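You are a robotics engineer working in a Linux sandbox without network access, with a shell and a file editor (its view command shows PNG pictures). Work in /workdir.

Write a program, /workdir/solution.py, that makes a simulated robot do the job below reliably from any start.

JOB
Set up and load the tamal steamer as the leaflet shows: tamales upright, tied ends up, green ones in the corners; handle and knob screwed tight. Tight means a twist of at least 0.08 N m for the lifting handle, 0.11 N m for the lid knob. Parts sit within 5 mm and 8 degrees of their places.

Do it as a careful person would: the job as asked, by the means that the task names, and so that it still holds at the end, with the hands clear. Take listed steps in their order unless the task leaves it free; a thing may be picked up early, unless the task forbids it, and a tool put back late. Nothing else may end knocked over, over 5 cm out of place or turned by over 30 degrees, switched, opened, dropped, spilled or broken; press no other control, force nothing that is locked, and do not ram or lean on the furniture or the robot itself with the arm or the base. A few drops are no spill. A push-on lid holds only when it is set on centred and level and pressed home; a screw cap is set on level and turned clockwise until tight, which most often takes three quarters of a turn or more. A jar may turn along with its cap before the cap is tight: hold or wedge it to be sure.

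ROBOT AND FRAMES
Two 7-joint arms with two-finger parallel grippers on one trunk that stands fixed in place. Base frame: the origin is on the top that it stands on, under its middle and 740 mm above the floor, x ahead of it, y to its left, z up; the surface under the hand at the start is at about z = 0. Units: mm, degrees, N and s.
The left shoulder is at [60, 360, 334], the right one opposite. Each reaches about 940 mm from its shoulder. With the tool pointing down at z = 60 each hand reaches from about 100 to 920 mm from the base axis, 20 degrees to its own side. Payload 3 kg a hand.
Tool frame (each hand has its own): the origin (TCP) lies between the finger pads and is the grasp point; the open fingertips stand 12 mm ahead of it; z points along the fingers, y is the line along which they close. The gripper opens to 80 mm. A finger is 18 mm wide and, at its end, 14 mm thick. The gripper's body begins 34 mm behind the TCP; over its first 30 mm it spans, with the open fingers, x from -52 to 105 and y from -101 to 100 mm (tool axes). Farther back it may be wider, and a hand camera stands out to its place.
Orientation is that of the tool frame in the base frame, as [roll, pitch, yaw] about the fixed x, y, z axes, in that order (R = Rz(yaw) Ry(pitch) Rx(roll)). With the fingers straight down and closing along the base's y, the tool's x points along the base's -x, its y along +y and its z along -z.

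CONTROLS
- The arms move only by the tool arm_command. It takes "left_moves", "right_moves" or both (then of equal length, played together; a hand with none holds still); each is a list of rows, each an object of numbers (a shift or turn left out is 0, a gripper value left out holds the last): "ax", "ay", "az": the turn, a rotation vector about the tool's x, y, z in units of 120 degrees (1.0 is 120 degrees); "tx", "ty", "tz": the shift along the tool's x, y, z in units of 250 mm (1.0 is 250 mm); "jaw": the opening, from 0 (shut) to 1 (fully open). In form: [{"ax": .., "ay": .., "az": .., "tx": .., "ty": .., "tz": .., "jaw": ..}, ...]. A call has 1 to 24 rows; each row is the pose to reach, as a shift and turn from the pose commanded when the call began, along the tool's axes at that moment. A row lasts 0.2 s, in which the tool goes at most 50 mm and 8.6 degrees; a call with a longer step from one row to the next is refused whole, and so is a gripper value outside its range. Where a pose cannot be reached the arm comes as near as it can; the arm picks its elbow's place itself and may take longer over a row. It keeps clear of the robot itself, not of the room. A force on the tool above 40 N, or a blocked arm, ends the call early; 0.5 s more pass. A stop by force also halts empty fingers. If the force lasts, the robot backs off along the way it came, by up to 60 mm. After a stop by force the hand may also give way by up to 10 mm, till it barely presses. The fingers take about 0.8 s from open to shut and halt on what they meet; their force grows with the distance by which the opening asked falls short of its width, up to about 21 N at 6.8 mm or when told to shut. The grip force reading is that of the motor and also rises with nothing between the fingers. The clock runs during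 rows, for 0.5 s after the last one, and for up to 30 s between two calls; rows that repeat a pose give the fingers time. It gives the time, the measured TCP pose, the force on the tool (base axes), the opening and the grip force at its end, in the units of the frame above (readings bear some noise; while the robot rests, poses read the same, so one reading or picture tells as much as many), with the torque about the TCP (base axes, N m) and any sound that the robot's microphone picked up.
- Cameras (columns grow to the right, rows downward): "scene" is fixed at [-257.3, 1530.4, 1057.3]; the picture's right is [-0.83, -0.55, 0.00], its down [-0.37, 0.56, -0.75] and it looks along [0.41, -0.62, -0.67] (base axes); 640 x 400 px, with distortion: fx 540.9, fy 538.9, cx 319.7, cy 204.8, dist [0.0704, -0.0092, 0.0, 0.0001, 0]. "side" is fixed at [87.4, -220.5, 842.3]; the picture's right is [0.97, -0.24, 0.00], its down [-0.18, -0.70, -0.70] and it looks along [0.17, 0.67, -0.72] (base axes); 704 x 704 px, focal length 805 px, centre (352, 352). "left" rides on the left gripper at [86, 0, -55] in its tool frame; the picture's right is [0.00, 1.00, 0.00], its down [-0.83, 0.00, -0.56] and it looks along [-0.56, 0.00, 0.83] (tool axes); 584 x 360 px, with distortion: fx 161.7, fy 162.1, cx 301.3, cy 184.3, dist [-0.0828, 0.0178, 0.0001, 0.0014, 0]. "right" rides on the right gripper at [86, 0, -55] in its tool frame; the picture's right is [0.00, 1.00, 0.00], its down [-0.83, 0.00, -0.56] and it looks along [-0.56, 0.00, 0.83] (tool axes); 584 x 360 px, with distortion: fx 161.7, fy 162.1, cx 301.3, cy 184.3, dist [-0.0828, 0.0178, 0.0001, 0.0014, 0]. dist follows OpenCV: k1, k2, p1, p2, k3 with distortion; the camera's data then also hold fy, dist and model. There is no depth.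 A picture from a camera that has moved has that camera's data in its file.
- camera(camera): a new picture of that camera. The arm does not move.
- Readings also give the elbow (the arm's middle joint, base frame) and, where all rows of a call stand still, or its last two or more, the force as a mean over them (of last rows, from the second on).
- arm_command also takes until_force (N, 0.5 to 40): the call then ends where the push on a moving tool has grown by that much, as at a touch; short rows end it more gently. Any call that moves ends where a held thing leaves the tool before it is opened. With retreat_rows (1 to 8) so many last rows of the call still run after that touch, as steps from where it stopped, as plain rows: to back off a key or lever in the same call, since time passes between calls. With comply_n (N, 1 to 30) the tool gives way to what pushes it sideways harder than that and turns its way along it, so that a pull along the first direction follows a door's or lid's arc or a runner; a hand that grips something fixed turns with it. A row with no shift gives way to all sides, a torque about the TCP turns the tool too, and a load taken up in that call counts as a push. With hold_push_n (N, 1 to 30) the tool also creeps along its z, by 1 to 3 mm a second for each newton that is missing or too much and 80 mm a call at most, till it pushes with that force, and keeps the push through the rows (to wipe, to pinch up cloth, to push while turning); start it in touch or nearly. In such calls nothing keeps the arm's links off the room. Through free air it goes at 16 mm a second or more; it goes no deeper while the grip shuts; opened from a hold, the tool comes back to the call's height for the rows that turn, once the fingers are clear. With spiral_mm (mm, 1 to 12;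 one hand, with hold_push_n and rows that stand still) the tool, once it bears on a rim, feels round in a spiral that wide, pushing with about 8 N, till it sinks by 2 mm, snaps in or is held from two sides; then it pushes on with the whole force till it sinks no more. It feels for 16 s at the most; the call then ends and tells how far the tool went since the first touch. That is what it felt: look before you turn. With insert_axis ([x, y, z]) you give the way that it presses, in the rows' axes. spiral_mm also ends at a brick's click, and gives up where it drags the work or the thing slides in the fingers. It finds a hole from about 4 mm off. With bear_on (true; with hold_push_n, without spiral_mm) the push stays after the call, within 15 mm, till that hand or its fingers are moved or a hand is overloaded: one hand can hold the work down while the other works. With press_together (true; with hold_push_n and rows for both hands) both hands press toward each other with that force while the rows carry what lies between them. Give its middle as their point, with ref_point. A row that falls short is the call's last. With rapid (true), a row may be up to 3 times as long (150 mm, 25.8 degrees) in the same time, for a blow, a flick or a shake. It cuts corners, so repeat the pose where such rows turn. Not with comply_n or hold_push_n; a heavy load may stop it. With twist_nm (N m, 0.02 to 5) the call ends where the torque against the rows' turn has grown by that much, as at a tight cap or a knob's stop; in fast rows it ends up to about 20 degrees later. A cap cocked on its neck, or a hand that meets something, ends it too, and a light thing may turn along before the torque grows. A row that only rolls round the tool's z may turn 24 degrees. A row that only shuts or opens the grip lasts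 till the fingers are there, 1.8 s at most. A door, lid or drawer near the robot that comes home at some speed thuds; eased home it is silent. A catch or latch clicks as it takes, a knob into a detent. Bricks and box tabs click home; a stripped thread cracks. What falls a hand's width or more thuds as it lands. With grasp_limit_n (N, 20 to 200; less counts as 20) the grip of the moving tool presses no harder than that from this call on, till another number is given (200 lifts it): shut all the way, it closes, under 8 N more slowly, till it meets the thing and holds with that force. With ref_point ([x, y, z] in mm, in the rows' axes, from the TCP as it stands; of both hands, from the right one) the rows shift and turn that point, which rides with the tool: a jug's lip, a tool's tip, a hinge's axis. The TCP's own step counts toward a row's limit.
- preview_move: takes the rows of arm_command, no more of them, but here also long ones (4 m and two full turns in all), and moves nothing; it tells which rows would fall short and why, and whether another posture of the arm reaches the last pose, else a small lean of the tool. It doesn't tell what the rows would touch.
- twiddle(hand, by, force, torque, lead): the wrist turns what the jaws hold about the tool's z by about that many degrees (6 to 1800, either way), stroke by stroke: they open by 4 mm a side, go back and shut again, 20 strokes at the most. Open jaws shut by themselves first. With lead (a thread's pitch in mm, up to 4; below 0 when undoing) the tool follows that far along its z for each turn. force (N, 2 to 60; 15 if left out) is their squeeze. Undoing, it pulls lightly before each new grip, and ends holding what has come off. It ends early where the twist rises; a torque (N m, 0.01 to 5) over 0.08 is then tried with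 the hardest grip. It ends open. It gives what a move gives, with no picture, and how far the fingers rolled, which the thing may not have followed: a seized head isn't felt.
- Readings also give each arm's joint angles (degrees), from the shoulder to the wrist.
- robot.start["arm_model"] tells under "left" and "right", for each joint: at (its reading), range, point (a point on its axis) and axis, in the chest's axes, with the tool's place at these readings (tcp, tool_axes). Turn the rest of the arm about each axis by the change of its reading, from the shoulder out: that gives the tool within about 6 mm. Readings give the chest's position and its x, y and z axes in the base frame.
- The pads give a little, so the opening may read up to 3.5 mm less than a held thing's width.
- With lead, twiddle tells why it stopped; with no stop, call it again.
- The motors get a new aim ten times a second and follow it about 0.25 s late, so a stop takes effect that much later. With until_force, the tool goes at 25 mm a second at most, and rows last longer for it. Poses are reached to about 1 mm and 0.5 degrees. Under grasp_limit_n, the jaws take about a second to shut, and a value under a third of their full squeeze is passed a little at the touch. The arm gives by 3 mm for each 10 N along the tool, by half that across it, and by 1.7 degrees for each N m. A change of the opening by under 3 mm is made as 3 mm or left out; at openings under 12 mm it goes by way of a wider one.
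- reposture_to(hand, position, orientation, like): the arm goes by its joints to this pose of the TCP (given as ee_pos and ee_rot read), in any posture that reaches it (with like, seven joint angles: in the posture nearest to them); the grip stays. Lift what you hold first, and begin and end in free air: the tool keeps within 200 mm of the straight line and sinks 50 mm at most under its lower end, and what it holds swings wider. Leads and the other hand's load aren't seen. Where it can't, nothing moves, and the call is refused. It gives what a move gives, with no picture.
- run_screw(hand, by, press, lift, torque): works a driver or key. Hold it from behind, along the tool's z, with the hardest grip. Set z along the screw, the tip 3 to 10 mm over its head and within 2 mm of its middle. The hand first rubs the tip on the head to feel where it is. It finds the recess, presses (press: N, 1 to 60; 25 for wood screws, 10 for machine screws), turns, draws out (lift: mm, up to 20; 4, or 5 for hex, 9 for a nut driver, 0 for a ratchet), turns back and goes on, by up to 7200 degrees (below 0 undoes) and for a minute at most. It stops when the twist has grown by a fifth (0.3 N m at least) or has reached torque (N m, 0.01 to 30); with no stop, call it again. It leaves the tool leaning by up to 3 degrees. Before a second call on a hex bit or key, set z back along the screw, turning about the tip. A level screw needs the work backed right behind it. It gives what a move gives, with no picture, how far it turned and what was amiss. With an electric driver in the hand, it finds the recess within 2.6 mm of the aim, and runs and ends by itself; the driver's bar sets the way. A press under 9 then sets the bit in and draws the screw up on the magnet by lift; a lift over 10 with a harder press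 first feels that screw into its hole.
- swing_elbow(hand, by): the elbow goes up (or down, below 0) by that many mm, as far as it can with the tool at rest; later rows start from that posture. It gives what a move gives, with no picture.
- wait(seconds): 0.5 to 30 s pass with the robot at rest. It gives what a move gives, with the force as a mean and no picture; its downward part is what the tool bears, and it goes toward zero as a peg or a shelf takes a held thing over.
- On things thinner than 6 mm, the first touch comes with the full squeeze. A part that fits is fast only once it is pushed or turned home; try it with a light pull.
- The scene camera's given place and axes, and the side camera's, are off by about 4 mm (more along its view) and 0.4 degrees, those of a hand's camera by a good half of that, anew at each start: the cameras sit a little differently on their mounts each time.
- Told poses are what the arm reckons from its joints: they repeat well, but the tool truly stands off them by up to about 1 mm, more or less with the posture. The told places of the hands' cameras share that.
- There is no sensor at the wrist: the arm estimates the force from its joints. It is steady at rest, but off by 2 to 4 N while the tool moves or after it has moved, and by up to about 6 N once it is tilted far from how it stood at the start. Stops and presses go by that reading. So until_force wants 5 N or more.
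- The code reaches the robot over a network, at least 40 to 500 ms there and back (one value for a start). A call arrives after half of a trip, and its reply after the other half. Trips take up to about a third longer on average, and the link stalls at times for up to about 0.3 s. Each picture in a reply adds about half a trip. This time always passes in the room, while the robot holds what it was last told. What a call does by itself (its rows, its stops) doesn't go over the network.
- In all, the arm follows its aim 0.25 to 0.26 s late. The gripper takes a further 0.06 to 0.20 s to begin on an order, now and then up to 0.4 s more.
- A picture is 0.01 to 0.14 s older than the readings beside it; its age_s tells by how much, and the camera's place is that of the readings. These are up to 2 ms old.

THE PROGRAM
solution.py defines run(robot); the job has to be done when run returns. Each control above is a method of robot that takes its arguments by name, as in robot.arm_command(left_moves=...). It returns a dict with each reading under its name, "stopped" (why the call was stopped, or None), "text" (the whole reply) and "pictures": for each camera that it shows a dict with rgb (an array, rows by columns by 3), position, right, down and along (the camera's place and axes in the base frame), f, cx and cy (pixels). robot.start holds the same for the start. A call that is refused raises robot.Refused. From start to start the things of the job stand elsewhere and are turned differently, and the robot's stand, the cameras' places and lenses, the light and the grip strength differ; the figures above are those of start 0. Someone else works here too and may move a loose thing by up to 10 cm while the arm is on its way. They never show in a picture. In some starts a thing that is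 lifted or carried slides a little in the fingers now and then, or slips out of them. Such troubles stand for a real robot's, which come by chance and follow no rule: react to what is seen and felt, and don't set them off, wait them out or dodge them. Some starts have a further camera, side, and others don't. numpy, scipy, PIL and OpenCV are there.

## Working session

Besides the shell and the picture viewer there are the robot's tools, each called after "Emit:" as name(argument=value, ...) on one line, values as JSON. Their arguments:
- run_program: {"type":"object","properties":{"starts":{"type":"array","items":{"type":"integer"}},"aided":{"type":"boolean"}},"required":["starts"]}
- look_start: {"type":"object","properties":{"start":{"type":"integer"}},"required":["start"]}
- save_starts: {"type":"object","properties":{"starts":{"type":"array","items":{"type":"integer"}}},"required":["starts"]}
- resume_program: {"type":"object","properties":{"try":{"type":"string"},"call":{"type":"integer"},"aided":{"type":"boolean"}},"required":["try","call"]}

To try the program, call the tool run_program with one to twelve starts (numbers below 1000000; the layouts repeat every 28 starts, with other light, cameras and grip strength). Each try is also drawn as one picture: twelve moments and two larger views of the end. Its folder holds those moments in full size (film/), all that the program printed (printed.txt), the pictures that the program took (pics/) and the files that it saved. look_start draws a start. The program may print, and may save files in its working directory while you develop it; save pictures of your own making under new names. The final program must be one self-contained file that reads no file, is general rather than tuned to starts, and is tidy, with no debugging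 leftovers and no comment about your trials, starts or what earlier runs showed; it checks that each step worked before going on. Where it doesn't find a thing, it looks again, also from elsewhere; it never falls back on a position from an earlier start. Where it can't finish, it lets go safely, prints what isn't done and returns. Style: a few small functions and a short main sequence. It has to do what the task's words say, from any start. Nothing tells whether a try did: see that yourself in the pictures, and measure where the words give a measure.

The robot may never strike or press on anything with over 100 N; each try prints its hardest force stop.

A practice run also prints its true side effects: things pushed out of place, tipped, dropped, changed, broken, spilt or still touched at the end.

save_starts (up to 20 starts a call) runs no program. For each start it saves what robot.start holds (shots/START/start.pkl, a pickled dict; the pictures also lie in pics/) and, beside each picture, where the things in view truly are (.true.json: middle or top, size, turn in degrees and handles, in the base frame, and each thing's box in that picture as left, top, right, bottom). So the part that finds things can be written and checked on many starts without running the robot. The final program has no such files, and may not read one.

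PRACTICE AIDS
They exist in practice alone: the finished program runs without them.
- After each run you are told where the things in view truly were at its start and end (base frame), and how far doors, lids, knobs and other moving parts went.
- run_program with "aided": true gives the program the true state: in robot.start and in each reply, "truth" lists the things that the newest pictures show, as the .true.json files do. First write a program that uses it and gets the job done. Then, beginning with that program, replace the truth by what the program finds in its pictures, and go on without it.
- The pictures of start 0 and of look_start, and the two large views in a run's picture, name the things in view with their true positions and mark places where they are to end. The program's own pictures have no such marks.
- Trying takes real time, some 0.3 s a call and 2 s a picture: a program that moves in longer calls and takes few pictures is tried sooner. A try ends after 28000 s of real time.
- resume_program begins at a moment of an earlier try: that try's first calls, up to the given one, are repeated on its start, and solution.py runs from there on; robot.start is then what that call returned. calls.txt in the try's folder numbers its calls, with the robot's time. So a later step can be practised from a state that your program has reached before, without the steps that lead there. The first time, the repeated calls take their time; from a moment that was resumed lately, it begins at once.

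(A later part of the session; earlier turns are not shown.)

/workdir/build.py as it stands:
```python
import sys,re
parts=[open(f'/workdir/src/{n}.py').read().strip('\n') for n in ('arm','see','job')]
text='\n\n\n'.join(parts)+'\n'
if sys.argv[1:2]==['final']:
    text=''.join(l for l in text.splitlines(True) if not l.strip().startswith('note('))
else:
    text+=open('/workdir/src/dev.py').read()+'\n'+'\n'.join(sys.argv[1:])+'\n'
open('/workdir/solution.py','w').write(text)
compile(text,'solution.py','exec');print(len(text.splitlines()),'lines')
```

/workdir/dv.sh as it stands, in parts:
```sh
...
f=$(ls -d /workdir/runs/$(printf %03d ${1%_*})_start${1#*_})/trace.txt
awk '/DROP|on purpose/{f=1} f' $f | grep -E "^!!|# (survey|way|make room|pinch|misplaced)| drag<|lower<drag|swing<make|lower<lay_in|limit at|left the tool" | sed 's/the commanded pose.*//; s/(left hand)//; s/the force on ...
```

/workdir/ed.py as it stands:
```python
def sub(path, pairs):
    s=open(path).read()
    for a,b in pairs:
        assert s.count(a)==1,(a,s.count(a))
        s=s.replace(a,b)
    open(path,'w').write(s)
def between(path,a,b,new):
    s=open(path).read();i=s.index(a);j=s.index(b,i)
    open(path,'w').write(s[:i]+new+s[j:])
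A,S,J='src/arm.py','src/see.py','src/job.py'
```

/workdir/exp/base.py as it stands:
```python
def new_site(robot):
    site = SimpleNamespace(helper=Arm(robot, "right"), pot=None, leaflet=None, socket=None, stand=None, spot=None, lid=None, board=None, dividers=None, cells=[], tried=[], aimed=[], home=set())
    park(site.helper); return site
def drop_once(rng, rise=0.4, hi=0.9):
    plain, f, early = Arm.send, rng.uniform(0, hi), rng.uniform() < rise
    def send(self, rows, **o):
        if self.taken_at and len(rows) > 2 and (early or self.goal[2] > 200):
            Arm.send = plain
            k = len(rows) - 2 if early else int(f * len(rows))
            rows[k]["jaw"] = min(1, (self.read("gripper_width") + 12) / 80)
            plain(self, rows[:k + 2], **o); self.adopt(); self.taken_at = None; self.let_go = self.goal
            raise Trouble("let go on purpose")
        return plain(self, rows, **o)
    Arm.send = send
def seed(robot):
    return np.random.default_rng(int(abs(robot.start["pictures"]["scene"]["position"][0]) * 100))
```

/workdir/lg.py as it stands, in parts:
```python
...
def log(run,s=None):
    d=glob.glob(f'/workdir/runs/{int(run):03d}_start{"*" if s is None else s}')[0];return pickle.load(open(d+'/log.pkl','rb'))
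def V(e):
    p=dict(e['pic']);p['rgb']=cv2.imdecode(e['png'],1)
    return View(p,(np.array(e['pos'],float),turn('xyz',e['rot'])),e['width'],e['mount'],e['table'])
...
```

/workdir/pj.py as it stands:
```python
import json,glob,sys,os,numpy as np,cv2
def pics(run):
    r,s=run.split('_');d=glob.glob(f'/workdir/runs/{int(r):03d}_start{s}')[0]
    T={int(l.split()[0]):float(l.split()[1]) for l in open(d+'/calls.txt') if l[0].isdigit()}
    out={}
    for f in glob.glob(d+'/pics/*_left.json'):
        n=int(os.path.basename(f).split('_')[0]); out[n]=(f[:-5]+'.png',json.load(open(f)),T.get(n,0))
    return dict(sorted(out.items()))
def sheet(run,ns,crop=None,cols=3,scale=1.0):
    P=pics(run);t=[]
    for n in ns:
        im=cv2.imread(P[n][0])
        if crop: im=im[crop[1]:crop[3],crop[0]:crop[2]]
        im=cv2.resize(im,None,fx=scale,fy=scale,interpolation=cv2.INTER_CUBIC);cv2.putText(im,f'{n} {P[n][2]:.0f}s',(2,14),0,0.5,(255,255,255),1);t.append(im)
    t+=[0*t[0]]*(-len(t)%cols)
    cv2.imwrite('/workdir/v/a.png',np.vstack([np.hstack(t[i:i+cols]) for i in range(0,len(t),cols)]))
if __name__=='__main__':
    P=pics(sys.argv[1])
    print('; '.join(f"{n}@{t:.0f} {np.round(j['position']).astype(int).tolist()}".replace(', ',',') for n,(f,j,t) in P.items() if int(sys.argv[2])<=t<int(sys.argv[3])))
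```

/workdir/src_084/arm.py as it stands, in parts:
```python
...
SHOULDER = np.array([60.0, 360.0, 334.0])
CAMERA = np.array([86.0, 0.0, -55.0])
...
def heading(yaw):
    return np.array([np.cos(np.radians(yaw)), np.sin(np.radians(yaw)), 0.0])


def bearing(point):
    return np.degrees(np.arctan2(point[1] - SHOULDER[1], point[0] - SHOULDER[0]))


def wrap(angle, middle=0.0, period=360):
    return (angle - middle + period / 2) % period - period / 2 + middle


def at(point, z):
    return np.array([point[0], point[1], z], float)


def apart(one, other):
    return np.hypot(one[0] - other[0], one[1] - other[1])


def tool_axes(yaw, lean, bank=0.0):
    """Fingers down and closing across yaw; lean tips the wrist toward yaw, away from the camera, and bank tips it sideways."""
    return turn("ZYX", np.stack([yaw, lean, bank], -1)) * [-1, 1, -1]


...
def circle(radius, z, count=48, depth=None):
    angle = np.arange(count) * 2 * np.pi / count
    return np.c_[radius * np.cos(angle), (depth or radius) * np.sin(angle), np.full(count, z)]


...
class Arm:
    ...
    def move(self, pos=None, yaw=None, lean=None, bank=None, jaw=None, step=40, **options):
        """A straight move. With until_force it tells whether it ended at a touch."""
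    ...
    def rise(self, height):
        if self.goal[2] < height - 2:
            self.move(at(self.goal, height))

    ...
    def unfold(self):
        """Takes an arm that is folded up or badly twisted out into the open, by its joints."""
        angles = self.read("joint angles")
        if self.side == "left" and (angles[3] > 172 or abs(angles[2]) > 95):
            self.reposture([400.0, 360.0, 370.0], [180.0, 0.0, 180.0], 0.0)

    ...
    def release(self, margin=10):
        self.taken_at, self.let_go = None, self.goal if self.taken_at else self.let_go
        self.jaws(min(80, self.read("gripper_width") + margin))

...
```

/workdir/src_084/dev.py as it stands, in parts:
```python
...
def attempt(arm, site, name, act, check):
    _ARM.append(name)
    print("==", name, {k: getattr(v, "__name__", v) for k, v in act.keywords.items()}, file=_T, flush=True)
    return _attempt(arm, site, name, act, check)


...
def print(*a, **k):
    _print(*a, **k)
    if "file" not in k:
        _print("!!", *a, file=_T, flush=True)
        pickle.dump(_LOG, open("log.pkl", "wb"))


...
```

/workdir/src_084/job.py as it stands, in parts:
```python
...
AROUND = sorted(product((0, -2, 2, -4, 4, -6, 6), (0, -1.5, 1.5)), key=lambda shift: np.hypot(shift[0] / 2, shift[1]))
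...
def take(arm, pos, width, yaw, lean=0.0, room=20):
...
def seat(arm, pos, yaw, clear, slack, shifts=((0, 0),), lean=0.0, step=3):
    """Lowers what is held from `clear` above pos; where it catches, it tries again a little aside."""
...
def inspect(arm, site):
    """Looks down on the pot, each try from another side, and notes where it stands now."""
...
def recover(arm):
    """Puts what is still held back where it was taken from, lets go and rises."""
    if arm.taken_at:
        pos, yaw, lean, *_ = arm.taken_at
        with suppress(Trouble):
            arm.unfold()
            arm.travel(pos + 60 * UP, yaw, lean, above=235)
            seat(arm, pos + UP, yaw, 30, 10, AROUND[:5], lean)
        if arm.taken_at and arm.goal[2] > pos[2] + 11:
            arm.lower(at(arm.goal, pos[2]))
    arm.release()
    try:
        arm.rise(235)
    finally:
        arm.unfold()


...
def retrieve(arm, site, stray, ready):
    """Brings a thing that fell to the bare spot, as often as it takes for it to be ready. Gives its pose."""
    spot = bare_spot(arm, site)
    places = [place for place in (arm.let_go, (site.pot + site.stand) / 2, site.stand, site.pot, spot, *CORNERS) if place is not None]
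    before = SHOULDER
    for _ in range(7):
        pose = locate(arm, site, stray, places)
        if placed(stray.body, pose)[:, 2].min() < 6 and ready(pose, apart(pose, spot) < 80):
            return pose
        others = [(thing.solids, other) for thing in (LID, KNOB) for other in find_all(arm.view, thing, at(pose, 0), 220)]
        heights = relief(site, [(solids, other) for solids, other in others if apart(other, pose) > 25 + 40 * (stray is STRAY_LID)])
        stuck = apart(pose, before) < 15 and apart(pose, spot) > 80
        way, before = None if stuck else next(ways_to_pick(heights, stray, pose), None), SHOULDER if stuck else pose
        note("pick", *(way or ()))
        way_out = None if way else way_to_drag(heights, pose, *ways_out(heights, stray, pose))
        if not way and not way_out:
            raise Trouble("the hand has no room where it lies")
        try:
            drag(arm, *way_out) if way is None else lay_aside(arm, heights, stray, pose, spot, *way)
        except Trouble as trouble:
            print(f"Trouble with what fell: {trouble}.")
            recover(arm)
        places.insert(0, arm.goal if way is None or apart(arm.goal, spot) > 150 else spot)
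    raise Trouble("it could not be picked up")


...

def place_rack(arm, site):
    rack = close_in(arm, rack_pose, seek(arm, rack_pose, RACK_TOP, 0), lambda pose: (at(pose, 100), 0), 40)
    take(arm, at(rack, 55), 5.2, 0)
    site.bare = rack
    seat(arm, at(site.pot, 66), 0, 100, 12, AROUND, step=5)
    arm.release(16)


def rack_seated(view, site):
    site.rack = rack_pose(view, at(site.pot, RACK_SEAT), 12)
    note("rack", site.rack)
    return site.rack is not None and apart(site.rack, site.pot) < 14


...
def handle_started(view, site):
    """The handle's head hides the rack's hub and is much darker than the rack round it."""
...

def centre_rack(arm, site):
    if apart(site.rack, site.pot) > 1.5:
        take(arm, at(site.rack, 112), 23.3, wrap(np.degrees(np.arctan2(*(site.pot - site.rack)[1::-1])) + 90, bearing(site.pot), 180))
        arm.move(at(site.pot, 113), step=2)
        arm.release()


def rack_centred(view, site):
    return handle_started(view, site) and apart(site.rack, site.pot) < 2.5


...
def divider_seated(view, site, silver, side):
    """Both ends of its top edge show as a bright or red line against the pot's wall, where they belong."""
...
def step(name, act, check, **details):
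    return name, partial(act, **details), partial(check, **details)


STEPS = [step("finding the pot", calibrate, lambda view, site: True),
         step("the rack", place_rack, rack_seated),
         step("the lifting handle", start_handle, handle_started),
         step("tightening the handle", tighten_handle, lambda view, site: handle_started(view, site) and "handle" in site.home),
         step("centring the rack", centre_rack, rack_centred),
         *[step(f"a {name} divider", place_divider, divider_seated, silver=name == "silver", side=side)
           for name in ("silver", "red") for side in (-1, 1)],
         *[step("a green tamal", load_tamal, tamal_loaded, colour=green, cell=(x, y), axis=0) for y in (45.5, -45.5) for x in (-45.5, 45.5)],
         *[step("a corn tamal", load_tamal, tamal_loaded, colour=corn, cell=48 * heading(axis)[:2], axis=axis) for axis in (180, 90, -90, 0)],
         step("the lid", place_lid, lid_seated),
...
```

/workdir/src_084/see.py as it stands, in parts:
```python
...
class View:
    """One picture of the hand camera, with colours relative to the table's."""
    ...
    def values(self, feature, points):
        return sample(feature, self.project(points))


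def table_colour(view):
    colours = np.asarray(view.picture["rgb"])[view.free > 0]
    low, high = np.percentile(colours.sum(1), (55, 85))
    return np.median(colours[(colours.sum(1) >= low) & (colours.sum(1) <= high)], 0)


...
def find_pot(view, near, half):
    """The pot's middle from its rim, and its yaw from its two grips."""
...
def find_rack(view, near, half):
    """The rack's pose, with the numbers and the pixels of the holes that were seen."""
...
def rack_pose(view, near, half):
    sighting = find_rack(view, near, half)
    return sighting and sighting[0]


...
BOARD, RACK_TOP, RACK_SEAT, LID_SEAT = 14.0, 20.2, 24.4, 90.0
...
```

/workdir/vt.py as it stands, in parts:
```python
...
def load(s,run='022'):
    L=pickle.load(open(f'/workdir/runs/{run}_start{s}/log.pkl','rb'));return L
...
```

Emit:
resume_program(try="084_start161", call=51)

```text
start 161: the program ran to its end; ended at 83 s after 2 calls; force stops 0; side effects: ts rack is still touched; picture: runs/085_start161/film.png
truly, at the start (base frame, mm): tamal steamer pot middle [291.0, 535.0, 49.0], turned -89.0 degrees; steaming rack middle [331.0, 966.0, 25.0], turned -100.0 degrees; silver divider middle [340.0, 734.0, 33.0], turned 0.0 degrees; red divider middle [340.0, 802.0, 33.0], turned 0.0 degrees; silver divider middle [340.0, 700.0, 33.0], turned 0.0 degrees; red divider middle [340.0, 768.0, 33.0], turned 0.0 degrees; banana-leaf tamal middle [402.0, 365.0, 28.0], turned -88.0 degrees; banana-leaf tamal middle [407.0, 300.0, 28.0], turned -83.0 degrees; banana-leaf tamal middle [414.0, 227.0, 28.0], turned -86.0 degrees; banana-leaf tamal middle [419.0, 162.0, 28.0], turned -81.0 degrees; corn-husk tamal middle [267.0, 359.0, 28.0], turned -82.0 degrees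; corn-husk tamal middle [273.0, 285.0, 28.0], turned -87.0 degrees; corn-husk tamal middle [279.0, 218.0, 28.0], turned -84.0 degrees; corn-husk tamal middle [285.0, 144.0, 28.0], turned -89.0 degrees; domed steamer lid middle [535.0, 902.0, 34.0], turned -88.0 degrees; lifting handle middle [195.0, 780.0, 39.0], turned -90.0 degrees
truly, at the end (base frame, mm): tamal steamer pot middle [291.0, 535.0, 49.0], turned -89.0 degrees; steaming rack middle [292.0, 534.0, 204.0], turned -100.0 degrees; silver divider middle [340.0, 734.0, 33.0], turned 0.0 degrees; red divider middle [340.0, 802.0, 33.0], turned 0.0 degrees; silver divider middle [340.0, 700.0, 33.0], turned 0.0 degrees; red divider middle [340.0, 768.0, 33.0], turned 0.0 degrees; banana-leaf tamal middle [402.0, 365.0, 28.0], turned -88.0 degrees; banana-leaf tamal middle [407.0, 300.0, 28.0], turned -83.0 degrees; banana-leaf tamal middle [414.0, 227.0, 28.0], turned -86.0 degrees; banana-leaf tamal middle [419.0, 162.0, 28.0], turned -81.0 degrees; corn-husk tamal middle [267.0, 359.0, 28.0], turned -82.0 degrees; corn-husk tamal middle [273.0, 285.0, 28.0], turned -87.0 degrees; corn-husk tamal middle [279.0, 218.0, 28.0], turned -84.0 degrees; corn-husk tamal middle [285.0, 144.0, 28.0], turned -89.0 degrees; domed steamer lid middle [535.0, 902.0, 34.0], turned -88.0 degrees; lifting handle middle [195.0, 780.0, 39.0], turned -90.0 degrees
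clock: 80.4
left_ee_pos: [289.4, 533.6, 72.2]
left_ee_rot: [180.0, 0.0, -180.0]
left_force: [-0.6, 0.0, -1.5]
left_torque: [0.18, -0.12, 0.15]
left_gripper_width: 4.8
left_grip_force: 25.1
left_joint angles: [36.1, -3.8, -82.5, 173.7, -29.1, 7.8, -17.5]
left_elbow: [100.1, 432.0, 650.1]
left hand out of reach, approached as far as the arm can: row 20 (row 20: the arm would meet the robot's body; short by 6.0 mm and 0.0 degrees)
right_ee_pos: [420.6, -359.3, 380.0]
right_ee_rot: [180.0, 0.1, 179.9]
right_force: [0.8, -1.8, 2.4]
right_torque: [0.19, 0.18, 0.03]
right_gripper_width: 79.9
right_grip_force: 0.1
right_joint angles: [18.4, -37.1, -15.5, 145.2, -9.8, 71.0, 9.2]
right_elbow: [-54.0, -421.1, 634.2]
left joints allow a turn about the tool's z of: [0.0, -130.0]
chest position: [-0.0, 0.1, 333.9]
chest axes: [[1.0, 0.0, 0.0], [0.0, 1.0, 0.0], [0.0, 0.0, 1.0]]
clock: 83.0
left_ee_pos: [290.4, 533.7, 234.6]
left_ee_rot: [-179.8, 0.1, 179.9]
left_force: [-0.6, -0.5, -1.0]
left_torque: [0.14, -0.08, -0.1]
left_gripper_width: 4.8
left_grip_force: 25.1
left_joint angles: [1.9, -53.0, -44.9, 168.8, -39.8, 61.1, -7.3]
left_elbow: [-155.1, 424.9, 571.0]
right_ee_pos: [420.5, -359.3, 380.0]
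right_ee_rot: [180.0, 0.1, 179.9]
right_force: [1.3, -2.0, 2.6]
right_torque: [0.19, 0.22, 0.05]
right_gripper_width: 79.9
right_grip_force: 0.0
right_joint angles: [18.4, -37.1, -15.5, 145.2, -9.8, 71.0, 9.2]
right_elbow: [-54.0, -421.1, 634.2]
left joints allow a turn a
clock: 83.0
left_ee_pos: [290.4, 533.7, 234.6]
left_ee_rot: [-179.8, 0.1, 179.9]
left_force: [-0.6, -0.5, -1.0]
left_torque: [0.14, -0.08, -0.1]
left_gripper_width: 4.8
left_grip_force: 25.1
left_joint angles: [1.9, -53.0, -44.9, 168.8, -39.8, 61.1, -7.3]
left_elbow: [-155.1, 424.9, 571.0]
right_ee_pos: [420.5, -359.3, 380.0]
right_ee_rot: [180.0, 0.1, 179.9]
right_force: [1.3, -2.0, 2.6]
right_to
```

```bash
cd /workdir; awk 'NF>4' runs/084_start171/calls.txt | head -3; cat > /tmp/t.py <<'E'
from lg import *
import re
for run in (83,75,70):
  for d in sorted(glob.glob(f'runs/{run:03d}_start*')):
    try: L=pickle.load(open(d+'/log.pkl','rb'))
    except Exception: continue
    es=[e for e in L if e['step']=='a red divider' and e['tag']=='look_down']
    first=[e for e in L if e['step']=='centring the rack']
    if not es or not first: continue
    v0=V(first[-1]);p0=find_pot(v0,np.r_[v0.place[:2],0],110);r0=rack_pose(v0,at(p0,RACK_SEAT),12)
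    v=V(es[-1]);pot=find_pot(v,np.r_[v.place[:2],0],110)
    if pot is None: print(d,'no pot');continue
    s=find_rack(v,at(pot,RACK_SEAT),12)
    if s: head, rack = (np.median(v.values(v.g, at(s[0], z) + circle(radius, 0))) for radius, z in [(7, 118), (35, RACK_SEAT)])
    print(d[5:],'before',(r0-p0)[:2].round(1),'after',s and (s[0]-pot)[:2].round(1),s and s[1].sum(), s and round(head/rack,2))
E
PYTHONPATH=. python3 /tmp/t.py; python3 - <<'E'
import sys;sys.path.insert(0,'/workdir')
from lg import *
from pj import pics
P=pics('84_164')
for n in (194,595,619,636):
    f,j,t=P[n];j=dict(j);j['rgb']=cv2.imread(f)[:,:,::-1];j['position']=np.array(j['position'])
    R=tool_axes(90,34);v=View(j,(j['position']-R@CAMERA,R),80,np.zeros(6),np.full(3,180.));v=View(j,v.tool,80,np.zeros(6),table_colour(v))
    pot=find_pot(v,np.r_[v.place[:2],0],110);s=find_rack(v,at(pot,RACK_SEAT),12);print(n,pot,s and (s[0]-pot)[:2],s and s[1].sum())
E
```

```text
194 [318.29 561.9    0.    -2.57] [0.16 1.33] 63
595 [313.62 528.28   0.    -7.84] [-8.16 -2.09] 57
619 [313.18 528.55   0.    -7.9 ] [-8.13 -2.06] 56
636 [313.24 528.26   0.    -7.85] [-8.07 -1.96] 54Traceback (most recent call last):
  File "/tmp/t.py", line 1, in <module>
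    from lg import *
  File "/workdir/lg.py", line 1, in <module>
    import pickle,glob,numpy as np,cv2,sys
ModuleNotFoundError: No module named 'cv2'
```

```bash
cd /workdir; PYTHONPATH=.:$PYTHONPATH python3 /tmp/t.py
```

```text
083_start148 before [ 0.8 -0.1] after [ 0.8 -0. ] 52 0.44
083_start149 before [0.1 0.9] after [0.  0.9] 51 0.42
083_start150 before [ 0.6 -0.3] after [ 0.7 -0.2] 42 0.24
083_start151 before [0.4 0.4] after [0.5 0.4] 47 0.17
083_start152 before [-0.1 -0.4] after [-0.1 -0.3] 47 0.27
083_start153 before [-0.1 -0.2] after [-0.1  0.2] 49 0.28
083_start154 before [ 1.  -0.1] after [ 1.1 -0.2] 43 0.27
083_start155 before [-0.3  0.7] after [-0.3  0.7] 45 0.3
083_start156 before [ 0.2 -1.8] after [ 0.2 -1.8] 56 0.4
083_start157 before [0.6 0.5] after [0.7 0.4] 57 0.4
083_start158 before [0.6 1. ] after [0.5 1. ] 56 0.33
083_start159 before [ 1.3 -0.2] after [ 1.3 -0.4] 53 0.2
075_start136 before [-0.4  0.5] after [-0.3  0.5] 48 0.27
075_start137 before [ 0.2 -0.9] after [ 0.3 -0.9] 52 0.25
075_start138 before [-0.8 -0.9] after [-0.8 -1. ] 54 0.22
075_start139 before [ 0.9 -0.6] after [ 0.9 -0.6] 52 0.26
075_start140 before [ 0.2 -1. ] after [ 0.2 -1.2] 51 0.51
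075_start141 before [-0.3  1. ] after [-0.3  1. ] 55 0.3
075_start142 before [-0.1  0.7] after [0.  1.3] 53 0.39
075_start143 before [ 1.  -0.9] after [ 1.1 -0.8] 57 0.35
075_start144 before [-0.4  0.4] after [-0.5  0.4] 56 0.36
075_start145 before [ 0.4 -0.9] after [ 0.2 -0.9] 57 0.21
075_start146 before [-0.1  0.2] after [-0.1  0.1] 49 0.25
075_start147 before [ 0.  -1.1] after [-0.  -1.1] 55 0.48
070_start124 before [0.3 1.5] after [0.2 1.6] 53 0.36
070_start125 before [ 0.6 -0.6] after [ 0.6 -0.7] 42 0.52
070_start126 before [-1.4  0.3] after [-1.4  0.4] 48 0.39
070_start127 before [-0.6  0.5] after [-0.6  0.4] 54 0.45
070_start128 before [-0.1 -1.1] after [-0.  -1.2] 54 0.36
070_start129 before [ 0.7 -1.2] after [ 0.7 -1.1] 50 0.55
070_start130 before [0.1 0.7] after [0.  0.7] 53 0.24
070_start131 before [-0.5 -0.5] after [-0.4 -0.6] 47 0.21
070_start132 before [0.7 0.8] after [0.7 0.8] 58 0.55
070_start133 before [0.7 0.7] after [0.6 0.7] 42 0.22
070_start134 before [0.2 0.3] after [0.3 0.3] 53 0.29
070_start135 before [-1.2 -0.5] after [-1.2 -0.5] 46 0.57
```

```bash
cd /workdir; cat > /tmp/p.py <<'E'
from ed import *
sub(J,[('''        pos, yaw, lean, *_ = arm.taken_at
        with suppress(Trouble):
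            arm.unfold()
''','''        pos, yaw, lean, *_ = arm.taken_at
        with suppress(Trouble):
            arm.rise(235)
        with suppress(Trouble):
            arm.unfold()
'''),
('''        places.insert(0, arm.goal if way is None or apart(arm.goal, spot) > 150 else spot)
''','''        places.insert(0, arm.goal if way is None or apart(arm.goal, spot) > 150 else spot)
        inspect(arm, site)
'''),
('''def place_rack(arm, site):
    rack =''','''def place_rack(arm, site):
    """Near its base the arm folds up to its limit, so there the rack goes in toward the pot's far side."""
    rack ='''),
('''    seat(arm, at(site.pot, 66), 0, 100, 12, AROUND, step=5)
''','''    outward = np.clip(300 - apart(site.pot, SHOULDER), 0, 5) * heading(bearing(site.pot))
    seat(arm, at(site.pot, 67) + outward, 0, 100, 11, AROUND, step=5)
'''),
('''def centre_rack(arm, site):
    if apart(site.rack, site.pot) > 1.5:
''','''def centre_rack(arm, site):
    """The rack has play in the pot, and a tamal that stands on its edge leans."""
    if rack_seated(arm.view, site) and apart(site.rack, site.pot) > 2:
'''),
('''    return handle_started(view, site) and apart(site.rack, site.pot) < 2.5
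''','''    return rack_seated(view, site) and apart(site.rack, site.pot) < 2.5
'''),
('''           for name in ("silver", "red") for side in (-1, 1)],
''','''           for name in ("silver", "red") for side in (-1, 1)],
         step("centring the rack under the dividers", centre_rack, rack_centred),
''')])
E
PYTHONPATH=.:$PYTHONPATH python3 /tmp/p.py; cat > exp/e91.py <<'E'
def _run(robot):
    arm = Arm(robot, "left"); site = new_site(robot)
    for details in STEPS[:9]:
        if not attempt(arm, site, *details):
            print("failed", details[0]); return
    for angle in (200, 70):
        rack_seated(arm.view, site)
        take(arm, at(site.rack, 112), 23.3, wrap(angle + 90, bearing(site.pot), 180))
        arm.move(at(site.pot, 113) + 7 * heading(angle), step=2)
        arm.release()
        print("shifted", rack_seated(inspect(arm, site), site), site.rack - site.pot)
        print(attempt(arm, site, *STEPS[9]), site.tries, site.rack - site.pot, [divider_seated(arm.view, site, *key) for key in product((True, False), (-1, 1))])
E
python3 build.py "$(cat exp/base.py exp/e91.py)"
```

```text
1733 lines
```

Emit:
run_program(starts=[161,162])

```text
start 161: the program ran to its end; ended at 2425 s after 1536 calls; force stops 4, the hardest at 40 N; side effects: none; picture: runs/086_start161/film.png
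truly, at the start (base frame, mm): tamal steamer pot middle [291.0, 535.0, 49.0], turned -89.0 degrees; steaming rack middle [331.0, 966.0, 25.0], turned -100.0 degrees; silver divider middle [340.0, 734.0, 33.0], turned 0.0 degrees; red divider middle [340.0, 802.0, 33.0], turned 0.0 degrees; silver divider middle [340.0, 700.0, 33.0], turned 0.0 degrees; red divider middle [340.0, 768.0, 33.0], turned 0.0 degrees; banana-leaf tamal middle [402.0, 365.0, 28.0], turned -88.0 degrees; banana-leaf tamal middle [407.0, 300.0, 28.0], turned -83.0 degrees; banana-leaf tamal middle [414.0, 227.0, 28.0], turned -86.0 degrees; banana-leaf tamal middle [419.0, 162.0, 28.0], turned -81.0 degrees; corn-husk tamal middle [267.0, 359.0, 28.0], turned -82.0 degrees; corn-husk tamal middle [273.0, 285.0, 28.0], turned -87.0 degrees; corn-husk tamal middle [279.0, 218.0, 28.0], turned -84.0 degrees; corn-husk tamal middle [285.0, 144.0, 28.0], turned -89.0 degrees; domed steamer lid middle [535.0, 902.0, 34.0], turned -88.0 degrees; lifting handle middle [195.0, 780.0, 39.0], turned -90.0 degrees
truly, at the end (base frame, mm): tamal steamer pot middle [283.0, 539.0, 49.0], turned -88.0 degrees; steaming rack middle [296.0, 538.0, 29.0], turned -137.0 degrees; silver divider middle [262.0, 533.0, 54.0], turned 112.0 degrees; red divider middle [339.0, 803.0, 33.0], turned 0.0 degrees; silver divider middle [307.0, 542.0, 51.0], turned 92.0 degrees; red divider middle [347.0, 765.0, 42.0], turned -176.0 degrees; banana-leaf tamal middle [402.0, 365.0, 28.0], turned -88.0 degrees; banana-leaf tamal middle [407.0, 300.0, 28.0], turned -83.0 degrees; banana-leaf tamal middle [414.0, 227.0, 28.0], turned -86.0 degrees; banana-leaf tamal middle [419.0, 162.0, 28.0], turned -81.0 degrees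; corn-husk tamal middle [267.0, 359.0, 28.0], turned -82.0 degrees; corn-husk tamal middle [273.0, 285.0, 28.0], turned -87.0 degrees; corn-husk tamal middle [279.0, 218.0, 28.0], turned -84.0 degrees; corn-husk tamal middle [285.0, 144.0, 28.0], turned -89.0 degrees; domed steamer lid middle [535.0, 902.0, 34.0], turned -88.0 degrees; lifting handle middle [296.0, 538.0, 81.0], turned -91.0 degrees
Trouble with a silver divider: it does not go into its place.
Trouble with a red divider: it does not go into its place.
Trouble with a red divider: it does not go into its place.
Trouble with a red divider: it does not go into its place.
Trouble with a red divider: it does not go into its place.
Trouble with a red divider: it does not go into its place.
Trouble with a red divider: it does not go into its place.
Trouble with a red divider: it does not go into its place.
Trouble with a red divider: it does not go into its place.
failed a red divider

start 162: the program ran to its end; ended at 3149 s after 1544 calls; force stops 0; side effects: none; picture: runs/086_start162/film.png
truly, at the start (base frame, mm): tamal steamer pot middle [286.0, 547.0, 49.0], turned -91.0 degrees; steaming rack middle [195.0, 912.0, 25.0], turned -90.0 degrees; silver divider middle [340.0, 734.0, 33.0], turned 0.0 degrees; red divider middle [340.0, 802.0, 33.0], turned 0.0 degrees; silver divider middle [340.0, 700.0, 33.0], turned 0.0 degrees; red divider middle [340.0, 768.0, 33.0], turned 0.0 degrees; banana-leaf tamal middle [370.0, 386.0, 28.0], turned -92.0 degrees; banana-leaf tamal middle [371.0, 320.0, 28.0], turned -87.0 degrees; banana-leaf tamal middle [372.0, 248.0, 28.0], turned -90.0 degrees; banana-leaf tamal middle [373.0, 182.0, 28.0], turned -85.0 degrees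; corn-husk tamal middle [235.0, 389.0, 28.0], turned -86.0 degrees; corn-husk tamal middle [236.0, 315.0, 28.0], turned -91.0 degrees; corn-husk tamal middle [237.0, 248.0, 28.0], turned -88.0 degrees; corn-husk tamal middle [238.0, 173.0, 28.0], turned -93.0 degrees; domed steamer lid middle [453.0, 963.0, 34.0], turned -84.0 degrees; lifting handle middle [195.0, 780.0, 39.0], turned -90.0 degrees
truly, at the end (base frame, mm): tamal steamer pot middle [287.0, 550.0, 49.0], turned -92.0 degrees; steaming rack middle [287.0, 551.0, 29.0], turned -127.0 degrees; silver divider middle [340.0, 734.0, 33.0], turned 0.0 degrees; red divider middle [340.0, 802.0, 33.0], turned 0.0 degrees; silver divider middle [309.0, 660.0, 38.0], turned 15.0 degrees; red divider middle [340.0, 768.0, 33.0], turned 0.0 degrees; banana-leaf tamal middle [370.0, 386.0, 28.0], turned -92.0 degrees; banana-leaf tamal middle [371.0, 320.0, 28.0], turned -87.0 degrees; banana-leaf tamal middle [372.0, 248.0, 28.0], turned -90.0 degrees; banana-leaf tamal middle [373.0, 182.0, 28.0], turned -85.0 degrees; corn-husk tamal middle [235.0, 389.0, 28.0], turned -86.0 degrees; corn-husk tamal middle [236.0, 315.0, 28.0], turned -91.0 degrees; corn-husk tamal middle [237.0, 248.0, 28.0], turned -88.0 degrees; corn-husk tamal middle [238.0, 173.0, 28.0], turned -93.0 degrees; domed steamer lid middle [453.0, 963.0, 34.0], turned -84.0 degrees; lifting handle middle [287.0, 551.0, 81.0], turned -88.0 degrees
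Trouble with a silver divider: it slipped out of the fingers.
Trouble with a silver divider: it is nowhere to be seen.
Trouble with a silver divider: it is nowhere to be seen.
Trouble with a silver divider: it is nowhere to be seen.
Trouble with a silver divider: it is nowhere to be seen.
Trouble with a silver divider: it is nowhere to be seen.
Trouble with a silver divider: it is nowhere to be seen.
Trouble with a silver divider: it is nowhere to be seen.
failed a silver divider
```

```bash
cd /workdir; cp final_084.py solution.py; awk '/^== the rack/{f=1} /^== a red divider/{c++} c==1&&/^!! Trouble/{print; exit} f' runs/086_start161/trace.txt | grep -v -E "twist_felt|stroke|look " | sed 's/the commanded pose.*//; s/(left hand)//; s/the force on the tool changed by as much as was asked/touch/; s/stopped in row/@/; s/ T [-0-9.]*//' | cut -c1-150 | head -130
```

```text
== the rack {}
47 l travel<look_down n1 295.4,593.7,210.5 y90 l34 F -1.5,0.3,-0.1 w 79.9 0.1 q -25,-11,-29,148,15,70,28
53 l travel<look_down n24 327.1,763.5,303.6 y-90 l34 F 0.1,-0.5,-2.0 w 79.9 0.1 q -19,-21,-35,148,-62,35,-97
58 l travel<close_in n13 328.3,967.4,209.5 y0 l-0 F -0.5,0.1,-0.8 w 40.0 0.1 q -36,32,-35,98,22,56,-79
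60 l travel<close_in n3 328.4,966.9,99.4 y0 l-0 F -1.6,-0.3,-1.1 w 40.0 0.0 q -39,42,-31,99,29,46,-83
   # close [330.2, 965.59, 20.2, 82.02]
61 l jaws<take n1 328.5,967.0,99.7 y0 l-0 F -1.3,-0.4,-1.4 w 25.2 0.1 q -39,42,-31,99,29,46,-83
62 l travel<take n1 329.9,965.3,76.6 y0 l-0 F 0.2,-0.4,-1.4 w 25.2 0.1 q -40,44,-29,99,30,44,-84
63 l lower<reach_round n5 330.3,966.2,55.2 y0 l-0 F -0.4,-0.6,0.1 w 25.2 0.0 q -41,47,-28,98,31,43,-84
64 l jaws<take n1 330.3,966.2,55.2 y0 l-0 F -0.4,-0.9,0.0 w 4.8 25.1 q -41,47,-28,98,31,43,-84
66 l travel<seat n4 330.0,965.4,210.4 y0 l-0 F -0.5,1.5,-3.3 w 4.8 24.7 q -35,32,-36,98,23,57,-80
69 l travel<seat n11 292.2,536.7,208.6 y0 l0 F -1.5,-0.3,-2.4 w 4.8 24.8 q -19,-38,-23,172,-20,46,-23
70 l travel<seat n2 292.9,537.0,166.8 y0 l0 F 0.8,-0.3,-1.8 w 4.8 24.9 q -14,-30,-32,174,-27,36,-19
74 l lower<seat n20 293.0,536.6,70.9 y0 l-0 F 0.0,-1.0,-2.8 w 4.8 25.0 q 41,-1,-83,174,-14,6,-28
76 l jaws<release n1 292.9,536.4,70.5 y-0 l0 F 0.0,-0.9,-1.4 w 20.7 0.1 q 46,-1,-87,174,-14,6,-28
79 l straighten_elbow<look_down n6 294.0,536.9,271.7 y-0 l-0 F -1.7,-0.3,-1.1 w 20.7 0.0 q 1,-55,-40,165,-35,67,-9
85 l travel<look_down n13 287.7,589.5,209.9 y90 l34 F -1.2,-1.3,0.6 w 79.9 0.0 q -54,-10,-1,149,19,72,24
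86 l travel<look_down n1 289.0,588.9,176.5 y90 l34 F -1.6,0.9,-0.7 w 79.9 0.2 q -54,-6,-1,150,21,66,22
   # pot [288.71, 534.01, 0.0, 2.53]
   # rack [290.59, 535.85, 24.4, 81.28]
== the lifting handle {}
87 l travel<look_down n1 288.5,589.2,210.2 y90 l34 F -1.5,0.4,-0.4 w 79.9 0.1 q -54,-11,-2,149,19,72,24
92 l travel<look_down n24 341.4,771.7,314.1 y-90 l34 F -0.5,-0.8,-1.6 w 79.9 0.1 q -47,-16,-7,146,-48,29,-105
98 l travel<close_in n24 204.1,775.1,214.3 y84 l2 F -1.0,0.5,-1.2 w 50.0 0.1 q -57,-8,-14,146,-2,43,15
99 l travel<close_in n1 198.5,775.2,209.4 y92 l0 F 0.2,0.0,-0.7 w 50.0 0.0 q -58,-8,-14,148,-2,40,22
100 l travel<close_in n3 198.4,775.2,114.9 y92 l-0 F -0.7,-0.4,-0.2 w 50.0 0.0 q -57,7,-14,149,4,24,17
   # close [193.95, 779.39, 0.0, 0.0]
101 l travel<close_in n1 193.2,779.3,114.3 y92 l-0 F 0.1,0.0,-0.6 w 50.0 0.1 q -57,7,-14,149,4,24,17
   # close [194.18, 779.29, 0.0, 0.0]
102 l jaws<take n1 193.4,779.3,114.3 y92 l-0 F 0.0,-0.1,-0.6 w 42.9 0.0 q -57,7,-14,149,4,24,17
103 l travel<take n1 194.1,779.3,89.9 y92 l-0 F -1.6,-1.1,0.7 w 42.9 0.2 q -63,11,-8,149,4,20,17
105 l lower<reach_round n5 194.3,779.3,67.8 y92 l-0 F -0.8,0.6,-1.5 w 42.9 0.0 q -63,15,-8,148,6,17,16
106 l jaws<take n1 194.2,779.3,67.9 y92 l-0 F -1.1,0.7,-1.0 w 22.9 25.3 q -63,15,-8,148,6,17,16
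108 l travel<thread_on n4 193.4,778.8,209.7 y93 l-0 F 0.1,0.0,-1.6 w 22.9 25.2 q -61,-7,-12,147,-2,40,22
110 l travel<thread_on n7 285.4,532.0,210.1 y127 l0 F -0.6,1.6,0.0 w 22.9 24.8 q -49,-39,14,174,13,46,80
111 l travel<thread_on n2 286.1,532.2,134.5 y127 l0 F -1.8,0.4,-1.4 w 22.9 24.7 q -78,-30,56,174,48,33,58
113 l lower<thread_on n7 286.4,532.7,120.8 y128 l0 F -1.7,0.2,-2.5 w 22.9 25.4 q -80,-24,58,174,48,28,59
114 l thread_on<start_handle n1 286.3,532.6,126.1 y128 l0 F -1.4,-0.1,-1.1 w 22.9 25.2 q -79,-26,57,174,48,30,59
114 l travel<seat n1 290.5,536.0,125.8 y128 l-0 F -1.3,0.2,-1.1 w 22.9 25.1 q -81,-25,58,173,47,30,60
117 l lower<seat n9 291.0,536.6,113.0 y128 l-0 F -0.4,1.3,0.6 w 22.9 24.6 q -83,-20,60,173,46,25,60 @ 9 : touch; 
118 l lower<seat n3 290.2,536.2,112.8 y128 l-0 F 0.0,1.3,-2.3 w 22.9 25.1 q -83,-21,60,173,46,25,60 @ 2 : touch; 
128 l jaws<release n1 290.2,536.2,110.9 y-98 l-0 F 0.4,-0.3,-0.5 w 32.9 0.0 q -76,-17,50,174,38,22,-161
137 l straighten_elbow<look_down n4 289.4,536.3,270.2 y127 l-0 F -1.7,-0.3,-1.4 w 32.9 0.1 q -87,-65,50,164,46,76,52
141 l travel<look_down n7 288.6,590.2,209.0 y90 l34 F -2.0,0.9,1.7 w 79.9 0.1 q -33,-11,-22,149,16,70,27
141 l travel<look_down n1 287.8,589.2,175.6 y90 l34 F -1.5,-0.2,0.0 w 79.9 0.1 q -32,-7,-23,151,18,65,24
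   # pot [288.61, 533.45, 0.0, 2.45]
   # rack [288.6, 535.56, 24.4, 80.67]
   # head 0.11999999731779099
== tightening the handle {}
142 l travel<tighten_handle n1 288.7,589.9,210.1 y90 l34 F -2.4,-1.0,-0.5 w 79.9 0.1 q -33,-12,-22,150,16,70,27
144 l travel<tighten_handle n7 288.4,535.5,210.3 y128 l-0 F -0.6,-0.4,-0.2 w 40.0 0.0 q -42,-38,6,173,5,44,86
146 l travel<tighten_handle n3 288.1,535.4,112.0 y127 l0 F -0.7,0.0,1.2 w 40.0 0.0 q -78,-18,54,174,41,23,63
153 l jaws<release n1 289.1,535.2,111.4 y-97 l-0 F 0.4,-0.5,-1.0 w 32.9 0.0 q -77,-18,53,174,40,22,-161
   # rack [288.08, 535.88, 24.4, 80.31]
168 l jaws<release n1 288.1,535.2,110.4 y-98 l-0 F -1.6,0.1,-1.7 w 34.0 0.0 q -76,-17,52,174,39,22,-161
   # rack [287.0, 535.46, 24.4, 79.43]
183 l jaws<release n1 288.9,535.9,110.7 y-97 l0 F -0.2,0.0,-0.9 w 32.9 0.1 q -78,-18,54,174,41,22,-162
   # rack [287.74, 535.18, 24.4, 78.6]
198 l jaws<release n1 288.3,535.7,109.1 y-98 l-0 F -1.2,1.5,-0.2 w 32.9 0.2 q -78,-17,53,174,41,22,-162
   # rack [287.31, 535.66, 24.4, 39.83]
206 l straighten_elbow<look_down n4 288.1,535.3,270.7 y128 l-0 F -1.2,-0.3,-2.6 w 32.9 0.0 q -88,-66,50,164,46,77,52
210 l travel<look_down n7 289.0,589.3,210.0 y90 l34 F -1.8,-0.3,0.8 w 79.9 0.2 q -34,-11,-22,149,16,70,27
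211 l travel<look_down n1 288.2,589.3,176.0 y90 l34 F -2.4,-1.4,0.3 w 79.9 0.2 q -33,-7,-22,151,18,65,24
   # pot [288.85, 533.77, 0.0, 2.52]
   # rack [286.19, 535.25, 24.4, 39.73]
   # head 0.10000000149011612
== centring the rack {}
   # rack [286.19, 535.25, 24.4, 39.73]
213 l jaws<take n1 288.4,589.2,176.3 y90 l34 F -2.9,-1.2,-0.1 w 42.9 0.1 q -33,-7,-22,150,18,65,24
214 l travel<take n1 288.6,589.0,210.2 y90 l34 F -1.7,-0.7,-0.3 w 42.9 0.1 q -33,-12,-22,150,16,70,27
216 l travel<take n6 286.7,535.2,210.6 y61 l-0 F -0.7,0.8,-1.4 w 42.9 0.0 q -32,-38,-7,173,-7,45,28
217 l travel<take n2 286.4,535.1,134.4 y61 l-0 F 0.0,0.8,-1.0 w 42.9 0.0 q 2,-28,-54,174,-46,32,54
218 l lower<reach_round n5 285.8,535.1,112.0 y61 l-0 F -1.3,-0.2,-0.8 w 42.9 0.1 q 5,-20,-57,174,-45,24,53
219 l jaws<take n1 285.8,535.2,112.0 y61 l-0 F -1.2,0.0,-0.6 w 22.9 24.8 q 5,-20,-57,174,-45,24,53
220 l centre_rack<_run n2 288.6,533.7,112.5 y61 l0 F -1.0,-1.0,-1.1 w 22.9 24.9 q 6,-20,-57,174,-44,24,53
221 l jaws<release n1 288.6,533.8,112.5 y61 l0 F -1.3,-1.2,-1.2 w 32.9 0.1 q 6,-20,-57,174,-44,24,53
223 l straighten_elbow<look_down n4 288.8,533.6,269.9 y61 l0 F -1.2,-1.1,-1.9 w 32.9 0.0 q -1,-55,-38,166,-33,66,51
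226 l travel<look_down n6 288.4,589.8,209.4 y90 l34 F -0.9,0.1,1.0 w 79.5 0.0 q -41,-11,-14,149,18,71,26
227 l travel<look_down n1 288.7,588.7,175.9 y90 l34 F -2.3,0.4,-0.3 w 79.5 0.0 q -40,-6,-14,150,19,66,23
   # pot [288.87, 534.04, 0.0, 2.46]
   # rack [287.76, 534.44, 24.4, 39.84]
== a silver divider {'silver': True, 'side': -1}
228 l travel<look_down n1 288.6,589.0,210.3 y90 l34 F -2.1,0.5,-0.5 w 79.5 0.1 q -41,-11,-14,150,17,71,26
231 l travel<look_down n12 382.0,701.9,209.6 y2 l34 F -1.8,0.0,-1.3 w 79.5 0.1 q -32,12,-8,122,-19,76,-28
232 l travel<look_down n3 381.9,703.6,124.2 y2 l34 F -0.6,-1.2,0.3 w 79.5 0.2 q -32,21,-8,123,-19,65,-26
   # plate [339.23, 698.97, 60.0, 1.9]
234 l jaws<take n1 382.4,702.8,124.3 y2 l34 F -0.7,-0.7,-0.4 w 12.2 0.2 q -32,21,-8,123,-19,65,-26
236 l travel<take n5 375.4,700.8,88.4 y2 l-0 F -1.3,-0.7,0.4 w 12.2 0.0 q -44,14,-2,144,1,22,-46
237 l lower<reach_round n5 374.7,700.1,65.3 y2 l0 F 0.1,-1.7,-0.8 w 12.2 0.0 q -44,18,-2,144,2,19,-46
238 l jaws<take n1 374.8,699.9,65.5 y2 l0 F 0.1,-2.5,-0.1 w 2.2 24.3 q -45,18,-2,144,2,19,-47
240 l travel<seat n4 374.7,699.7,210.0 y2 l0 F 0.3,0.7,-1.3 w 2.2 24.8 q -43,-4,-4,143,-1,41,-45
243 l travel<seat n13 310.5,571.7,209.8 y92 l-0 F 0.0,0.4,-0.9 w 2.2 24.7 q -51,-28,13,167,9,42,46
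244 l travel<seat n1 310.6,570.8,172.7 y92 l-0 F -0.5,-0.4,-1.2 w 2.2 25.1 q -51,-22,13,168,9,33,46
246 l lower<seat n22 311.0,570.5,138.9 y92 l-0 F -2.1,-0.8,-1.0 w 2.2 25.3 q -52,-14,14,169,8,25,47 @ 10 : touch; 
247 l lower<seat n14 311.4,570.8,138.7 y93 l-0 F -2.3,-0.4,-0.6 w 2.2 25.3 q -52,-14,14,169,8,25,47 @ 2 : touch; 
248 l seat<place_divider n1 311.1,570.9,172.5 y93 l-0 F -0.6,-0.2,-1.3 w 2.2 25.1 q -51,-22,13,168,9,33,47
249 l travel<seat n1 310.7,569.5,172.2 y92 l0 F -0.4,1.1,-1.1 w 2.2 25.8 q -50,-22,12,169,9,33,46
254 l lower<seat n22 311.1,568.7,85.2 y92 l0 F 0.4,0.7,0.2 w 2.2 25.0 q -54,-1,14,169,2,12,51
255 l jaws<release n1 310.6,569.0,84.8 y92 l0 F -0.6,0.5,-0.2 w 8.1 0.1 q -54,-1,14,169,2,12,51
257 l travel<look_down n4 310.4,569.2,209.9 y92 l0 F -0.1,1.1,-2.5 w 8.1 0.0 q -50,-29,12,167,9,42,46
258 l travel<look_down n5 288.3,589.8,209.9 y90 l34 F -1.7,0.0,-0.4 w 79.5 0.0 q -50,-11,-5,149,19,71,24
259 l travel<look_down n1 289.0,589.2,176.4 y90 l34 F -0.9,-0.3,0.5 w 79.5 0.1 q -50,-6,-5,150,20,66,22
   # pot [287.25, 534.21, 0.0, 3.8]
   # ridge [1.0, 1.0]
== a silver divider {'silver': True, 'side': 1}
260 l travel<look_down n1 288.9,589.5,210.0 y90 l34 F -1.1,-1.3,0.4 w 79.5 0.0 q -50,-11,-5,149,19,71,24
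263 l travel<look_down n12 381.8,735.9,210.3 y2 l34 F -0.5,-0.4,-1.4 w 79.5 0.0 q -45,15,3,117,-22,77,-29
264 l travel<look_down n3 381.5,736.7,124.4 y2 l34 F -1.4,-2.0,0.3 w 79.5 0.1 q -44,24,2,118,-24,68,-25
   # plate [339.9, 733.13, 60.0, 1.55]
266 l jaws<take n1 381.3,736.6,124.4 y2 l34 F -1.6,-2.2,0.1 w 12.2 0.1 q -44,24,2,118,-24,67,-25
268 l travel<take n5 375.8,735.0,88.1 y2 l-0 F -1.3,-0.7,-0.4 w 12.2 0.1 q -58,17,7,139,-5,24,-45
269 l lower<reach_round n5 375.4,734.0,66.7 y2 l-0 F -0.6,0.4,-0.6 w 12.2 0.0 q -57,20,7,139,-6,21,-44
270 l jaws<take n1 375.4,734.0,66.6 y1 l-0 F -0.4,0.6,-0.6 w 2.2 25.0 q -57,20,7,139,-6,21,-44
272 l travel<seat n4 374.9,733.8,210.4 y2 l-0 F 0.0,0.0,-1.3 w 2.2 25.0 q -58,0,8,138,0,42,-48
275 l travel<seat n13 261.9,568.4,210.3 y94 l0 F -1.4,1.1,-2.0 w 2.2 24.9 q -63,-38,21,172,18,46,35
276 l travel<seat n1 261.7,569.1,172.1 y94 l-0 F 0.1,-0.3,-1.9 w 2.2 24.9 q -71,-33,34,174,29,38,28
278 l lower<seat n22 261.8,568.6,139.6 y94 l0 F -1.1,0.4,-1.4 w 2.2 25.3 q -81,-26,47,174,39,31,22 @ 10 : touch; 
279 l lower<seat n14 261.7,568.6,138.1 y94 l0 F -0.3,-0.1,-1.3 w 2.2 24.8 q -81,-26,47,174,39,31,22 @ 2 : touch; 
280 l seat<place_divider n1 261.5,568.2,172.4 y94 l0 F -1.0,-0.2,-1.9 w 2.2 25.2 q -78,-36,43,173,37,41,23
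281 l travel<seat n1 261.5,566.4,171.9 y94 l-0 F -0.6,-0.3,-1.8 w 2.2 25.0 q -78,-36,43,173,37,41,23
284 l lower<seat n22 261.6,566.4,137.1 y94 l-0 F -1.6,-1.8,1.9 w 2.2 25.0 q -82,-27,50,174,41,31,21 @ 11 : touch; 
285 l lower<seat n14 261.8,566.4,136.8 y94 l-0 F -0.9,-0.2,-1.9 w 2.2 25.0 q -82,-27,49,174,41,31,21 @ 2 : touch; 
285 l seat<place_divider n1 261.4,566.4,172.3 y94 l-0 F -0.2,-0.9,-1.6 w 2.2 24.8 q -80,-37,46,173,40,42,21
286 l travel<seat n1 260.5,570.4,172.7 y94 l-0 F -0.3,0.1,-1.7 w 2.2 24.9 q -81,-37,46,173,40,42,21
288 l lower<seat n22 261.6,571.2,154.2 y94 l-0 F -1.0,0.0,-1.8 w 2.2 24.5 q -82,-31,48,173,40,36,21 @ 7 : touch; 
289 l lower<seat n18 261.4,571.2,154.1 y94 l-0 F -0.5,0.8,-1.5 w 2.2 25.6 q -82,-31,48,173,40,36,21 @ 2 : touch; 
290 l seat<place_divider n1 261.1,570.6,172.3 y94 l-0 F -1.6,0.5,-2.7 w 2.2 25.0 q -80,-36,45,173,39,42,22
291 l travel<seat n1 262.7,568.3,172.2 y94 l-0 F -2.2,-0.2,-2.3 w 2.2 24.5 q -80,-36,45,173,39,42,22
292 l lower<seat n22 263.3,568.7,153.2 y94 l-0 F -1.7,-0.2,-0.4 w 2.2 25.3 q -81,-31,47,173,40,36,22 @ 7 : touch; 
294 l lower<seat n18 263.5,568.6,153.1 y94 l-0 F -2.4,-0.1,1.4 w 2.2 25.0 q -81,-31,47,173,40,36,22 @ 2 : touch; 
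```

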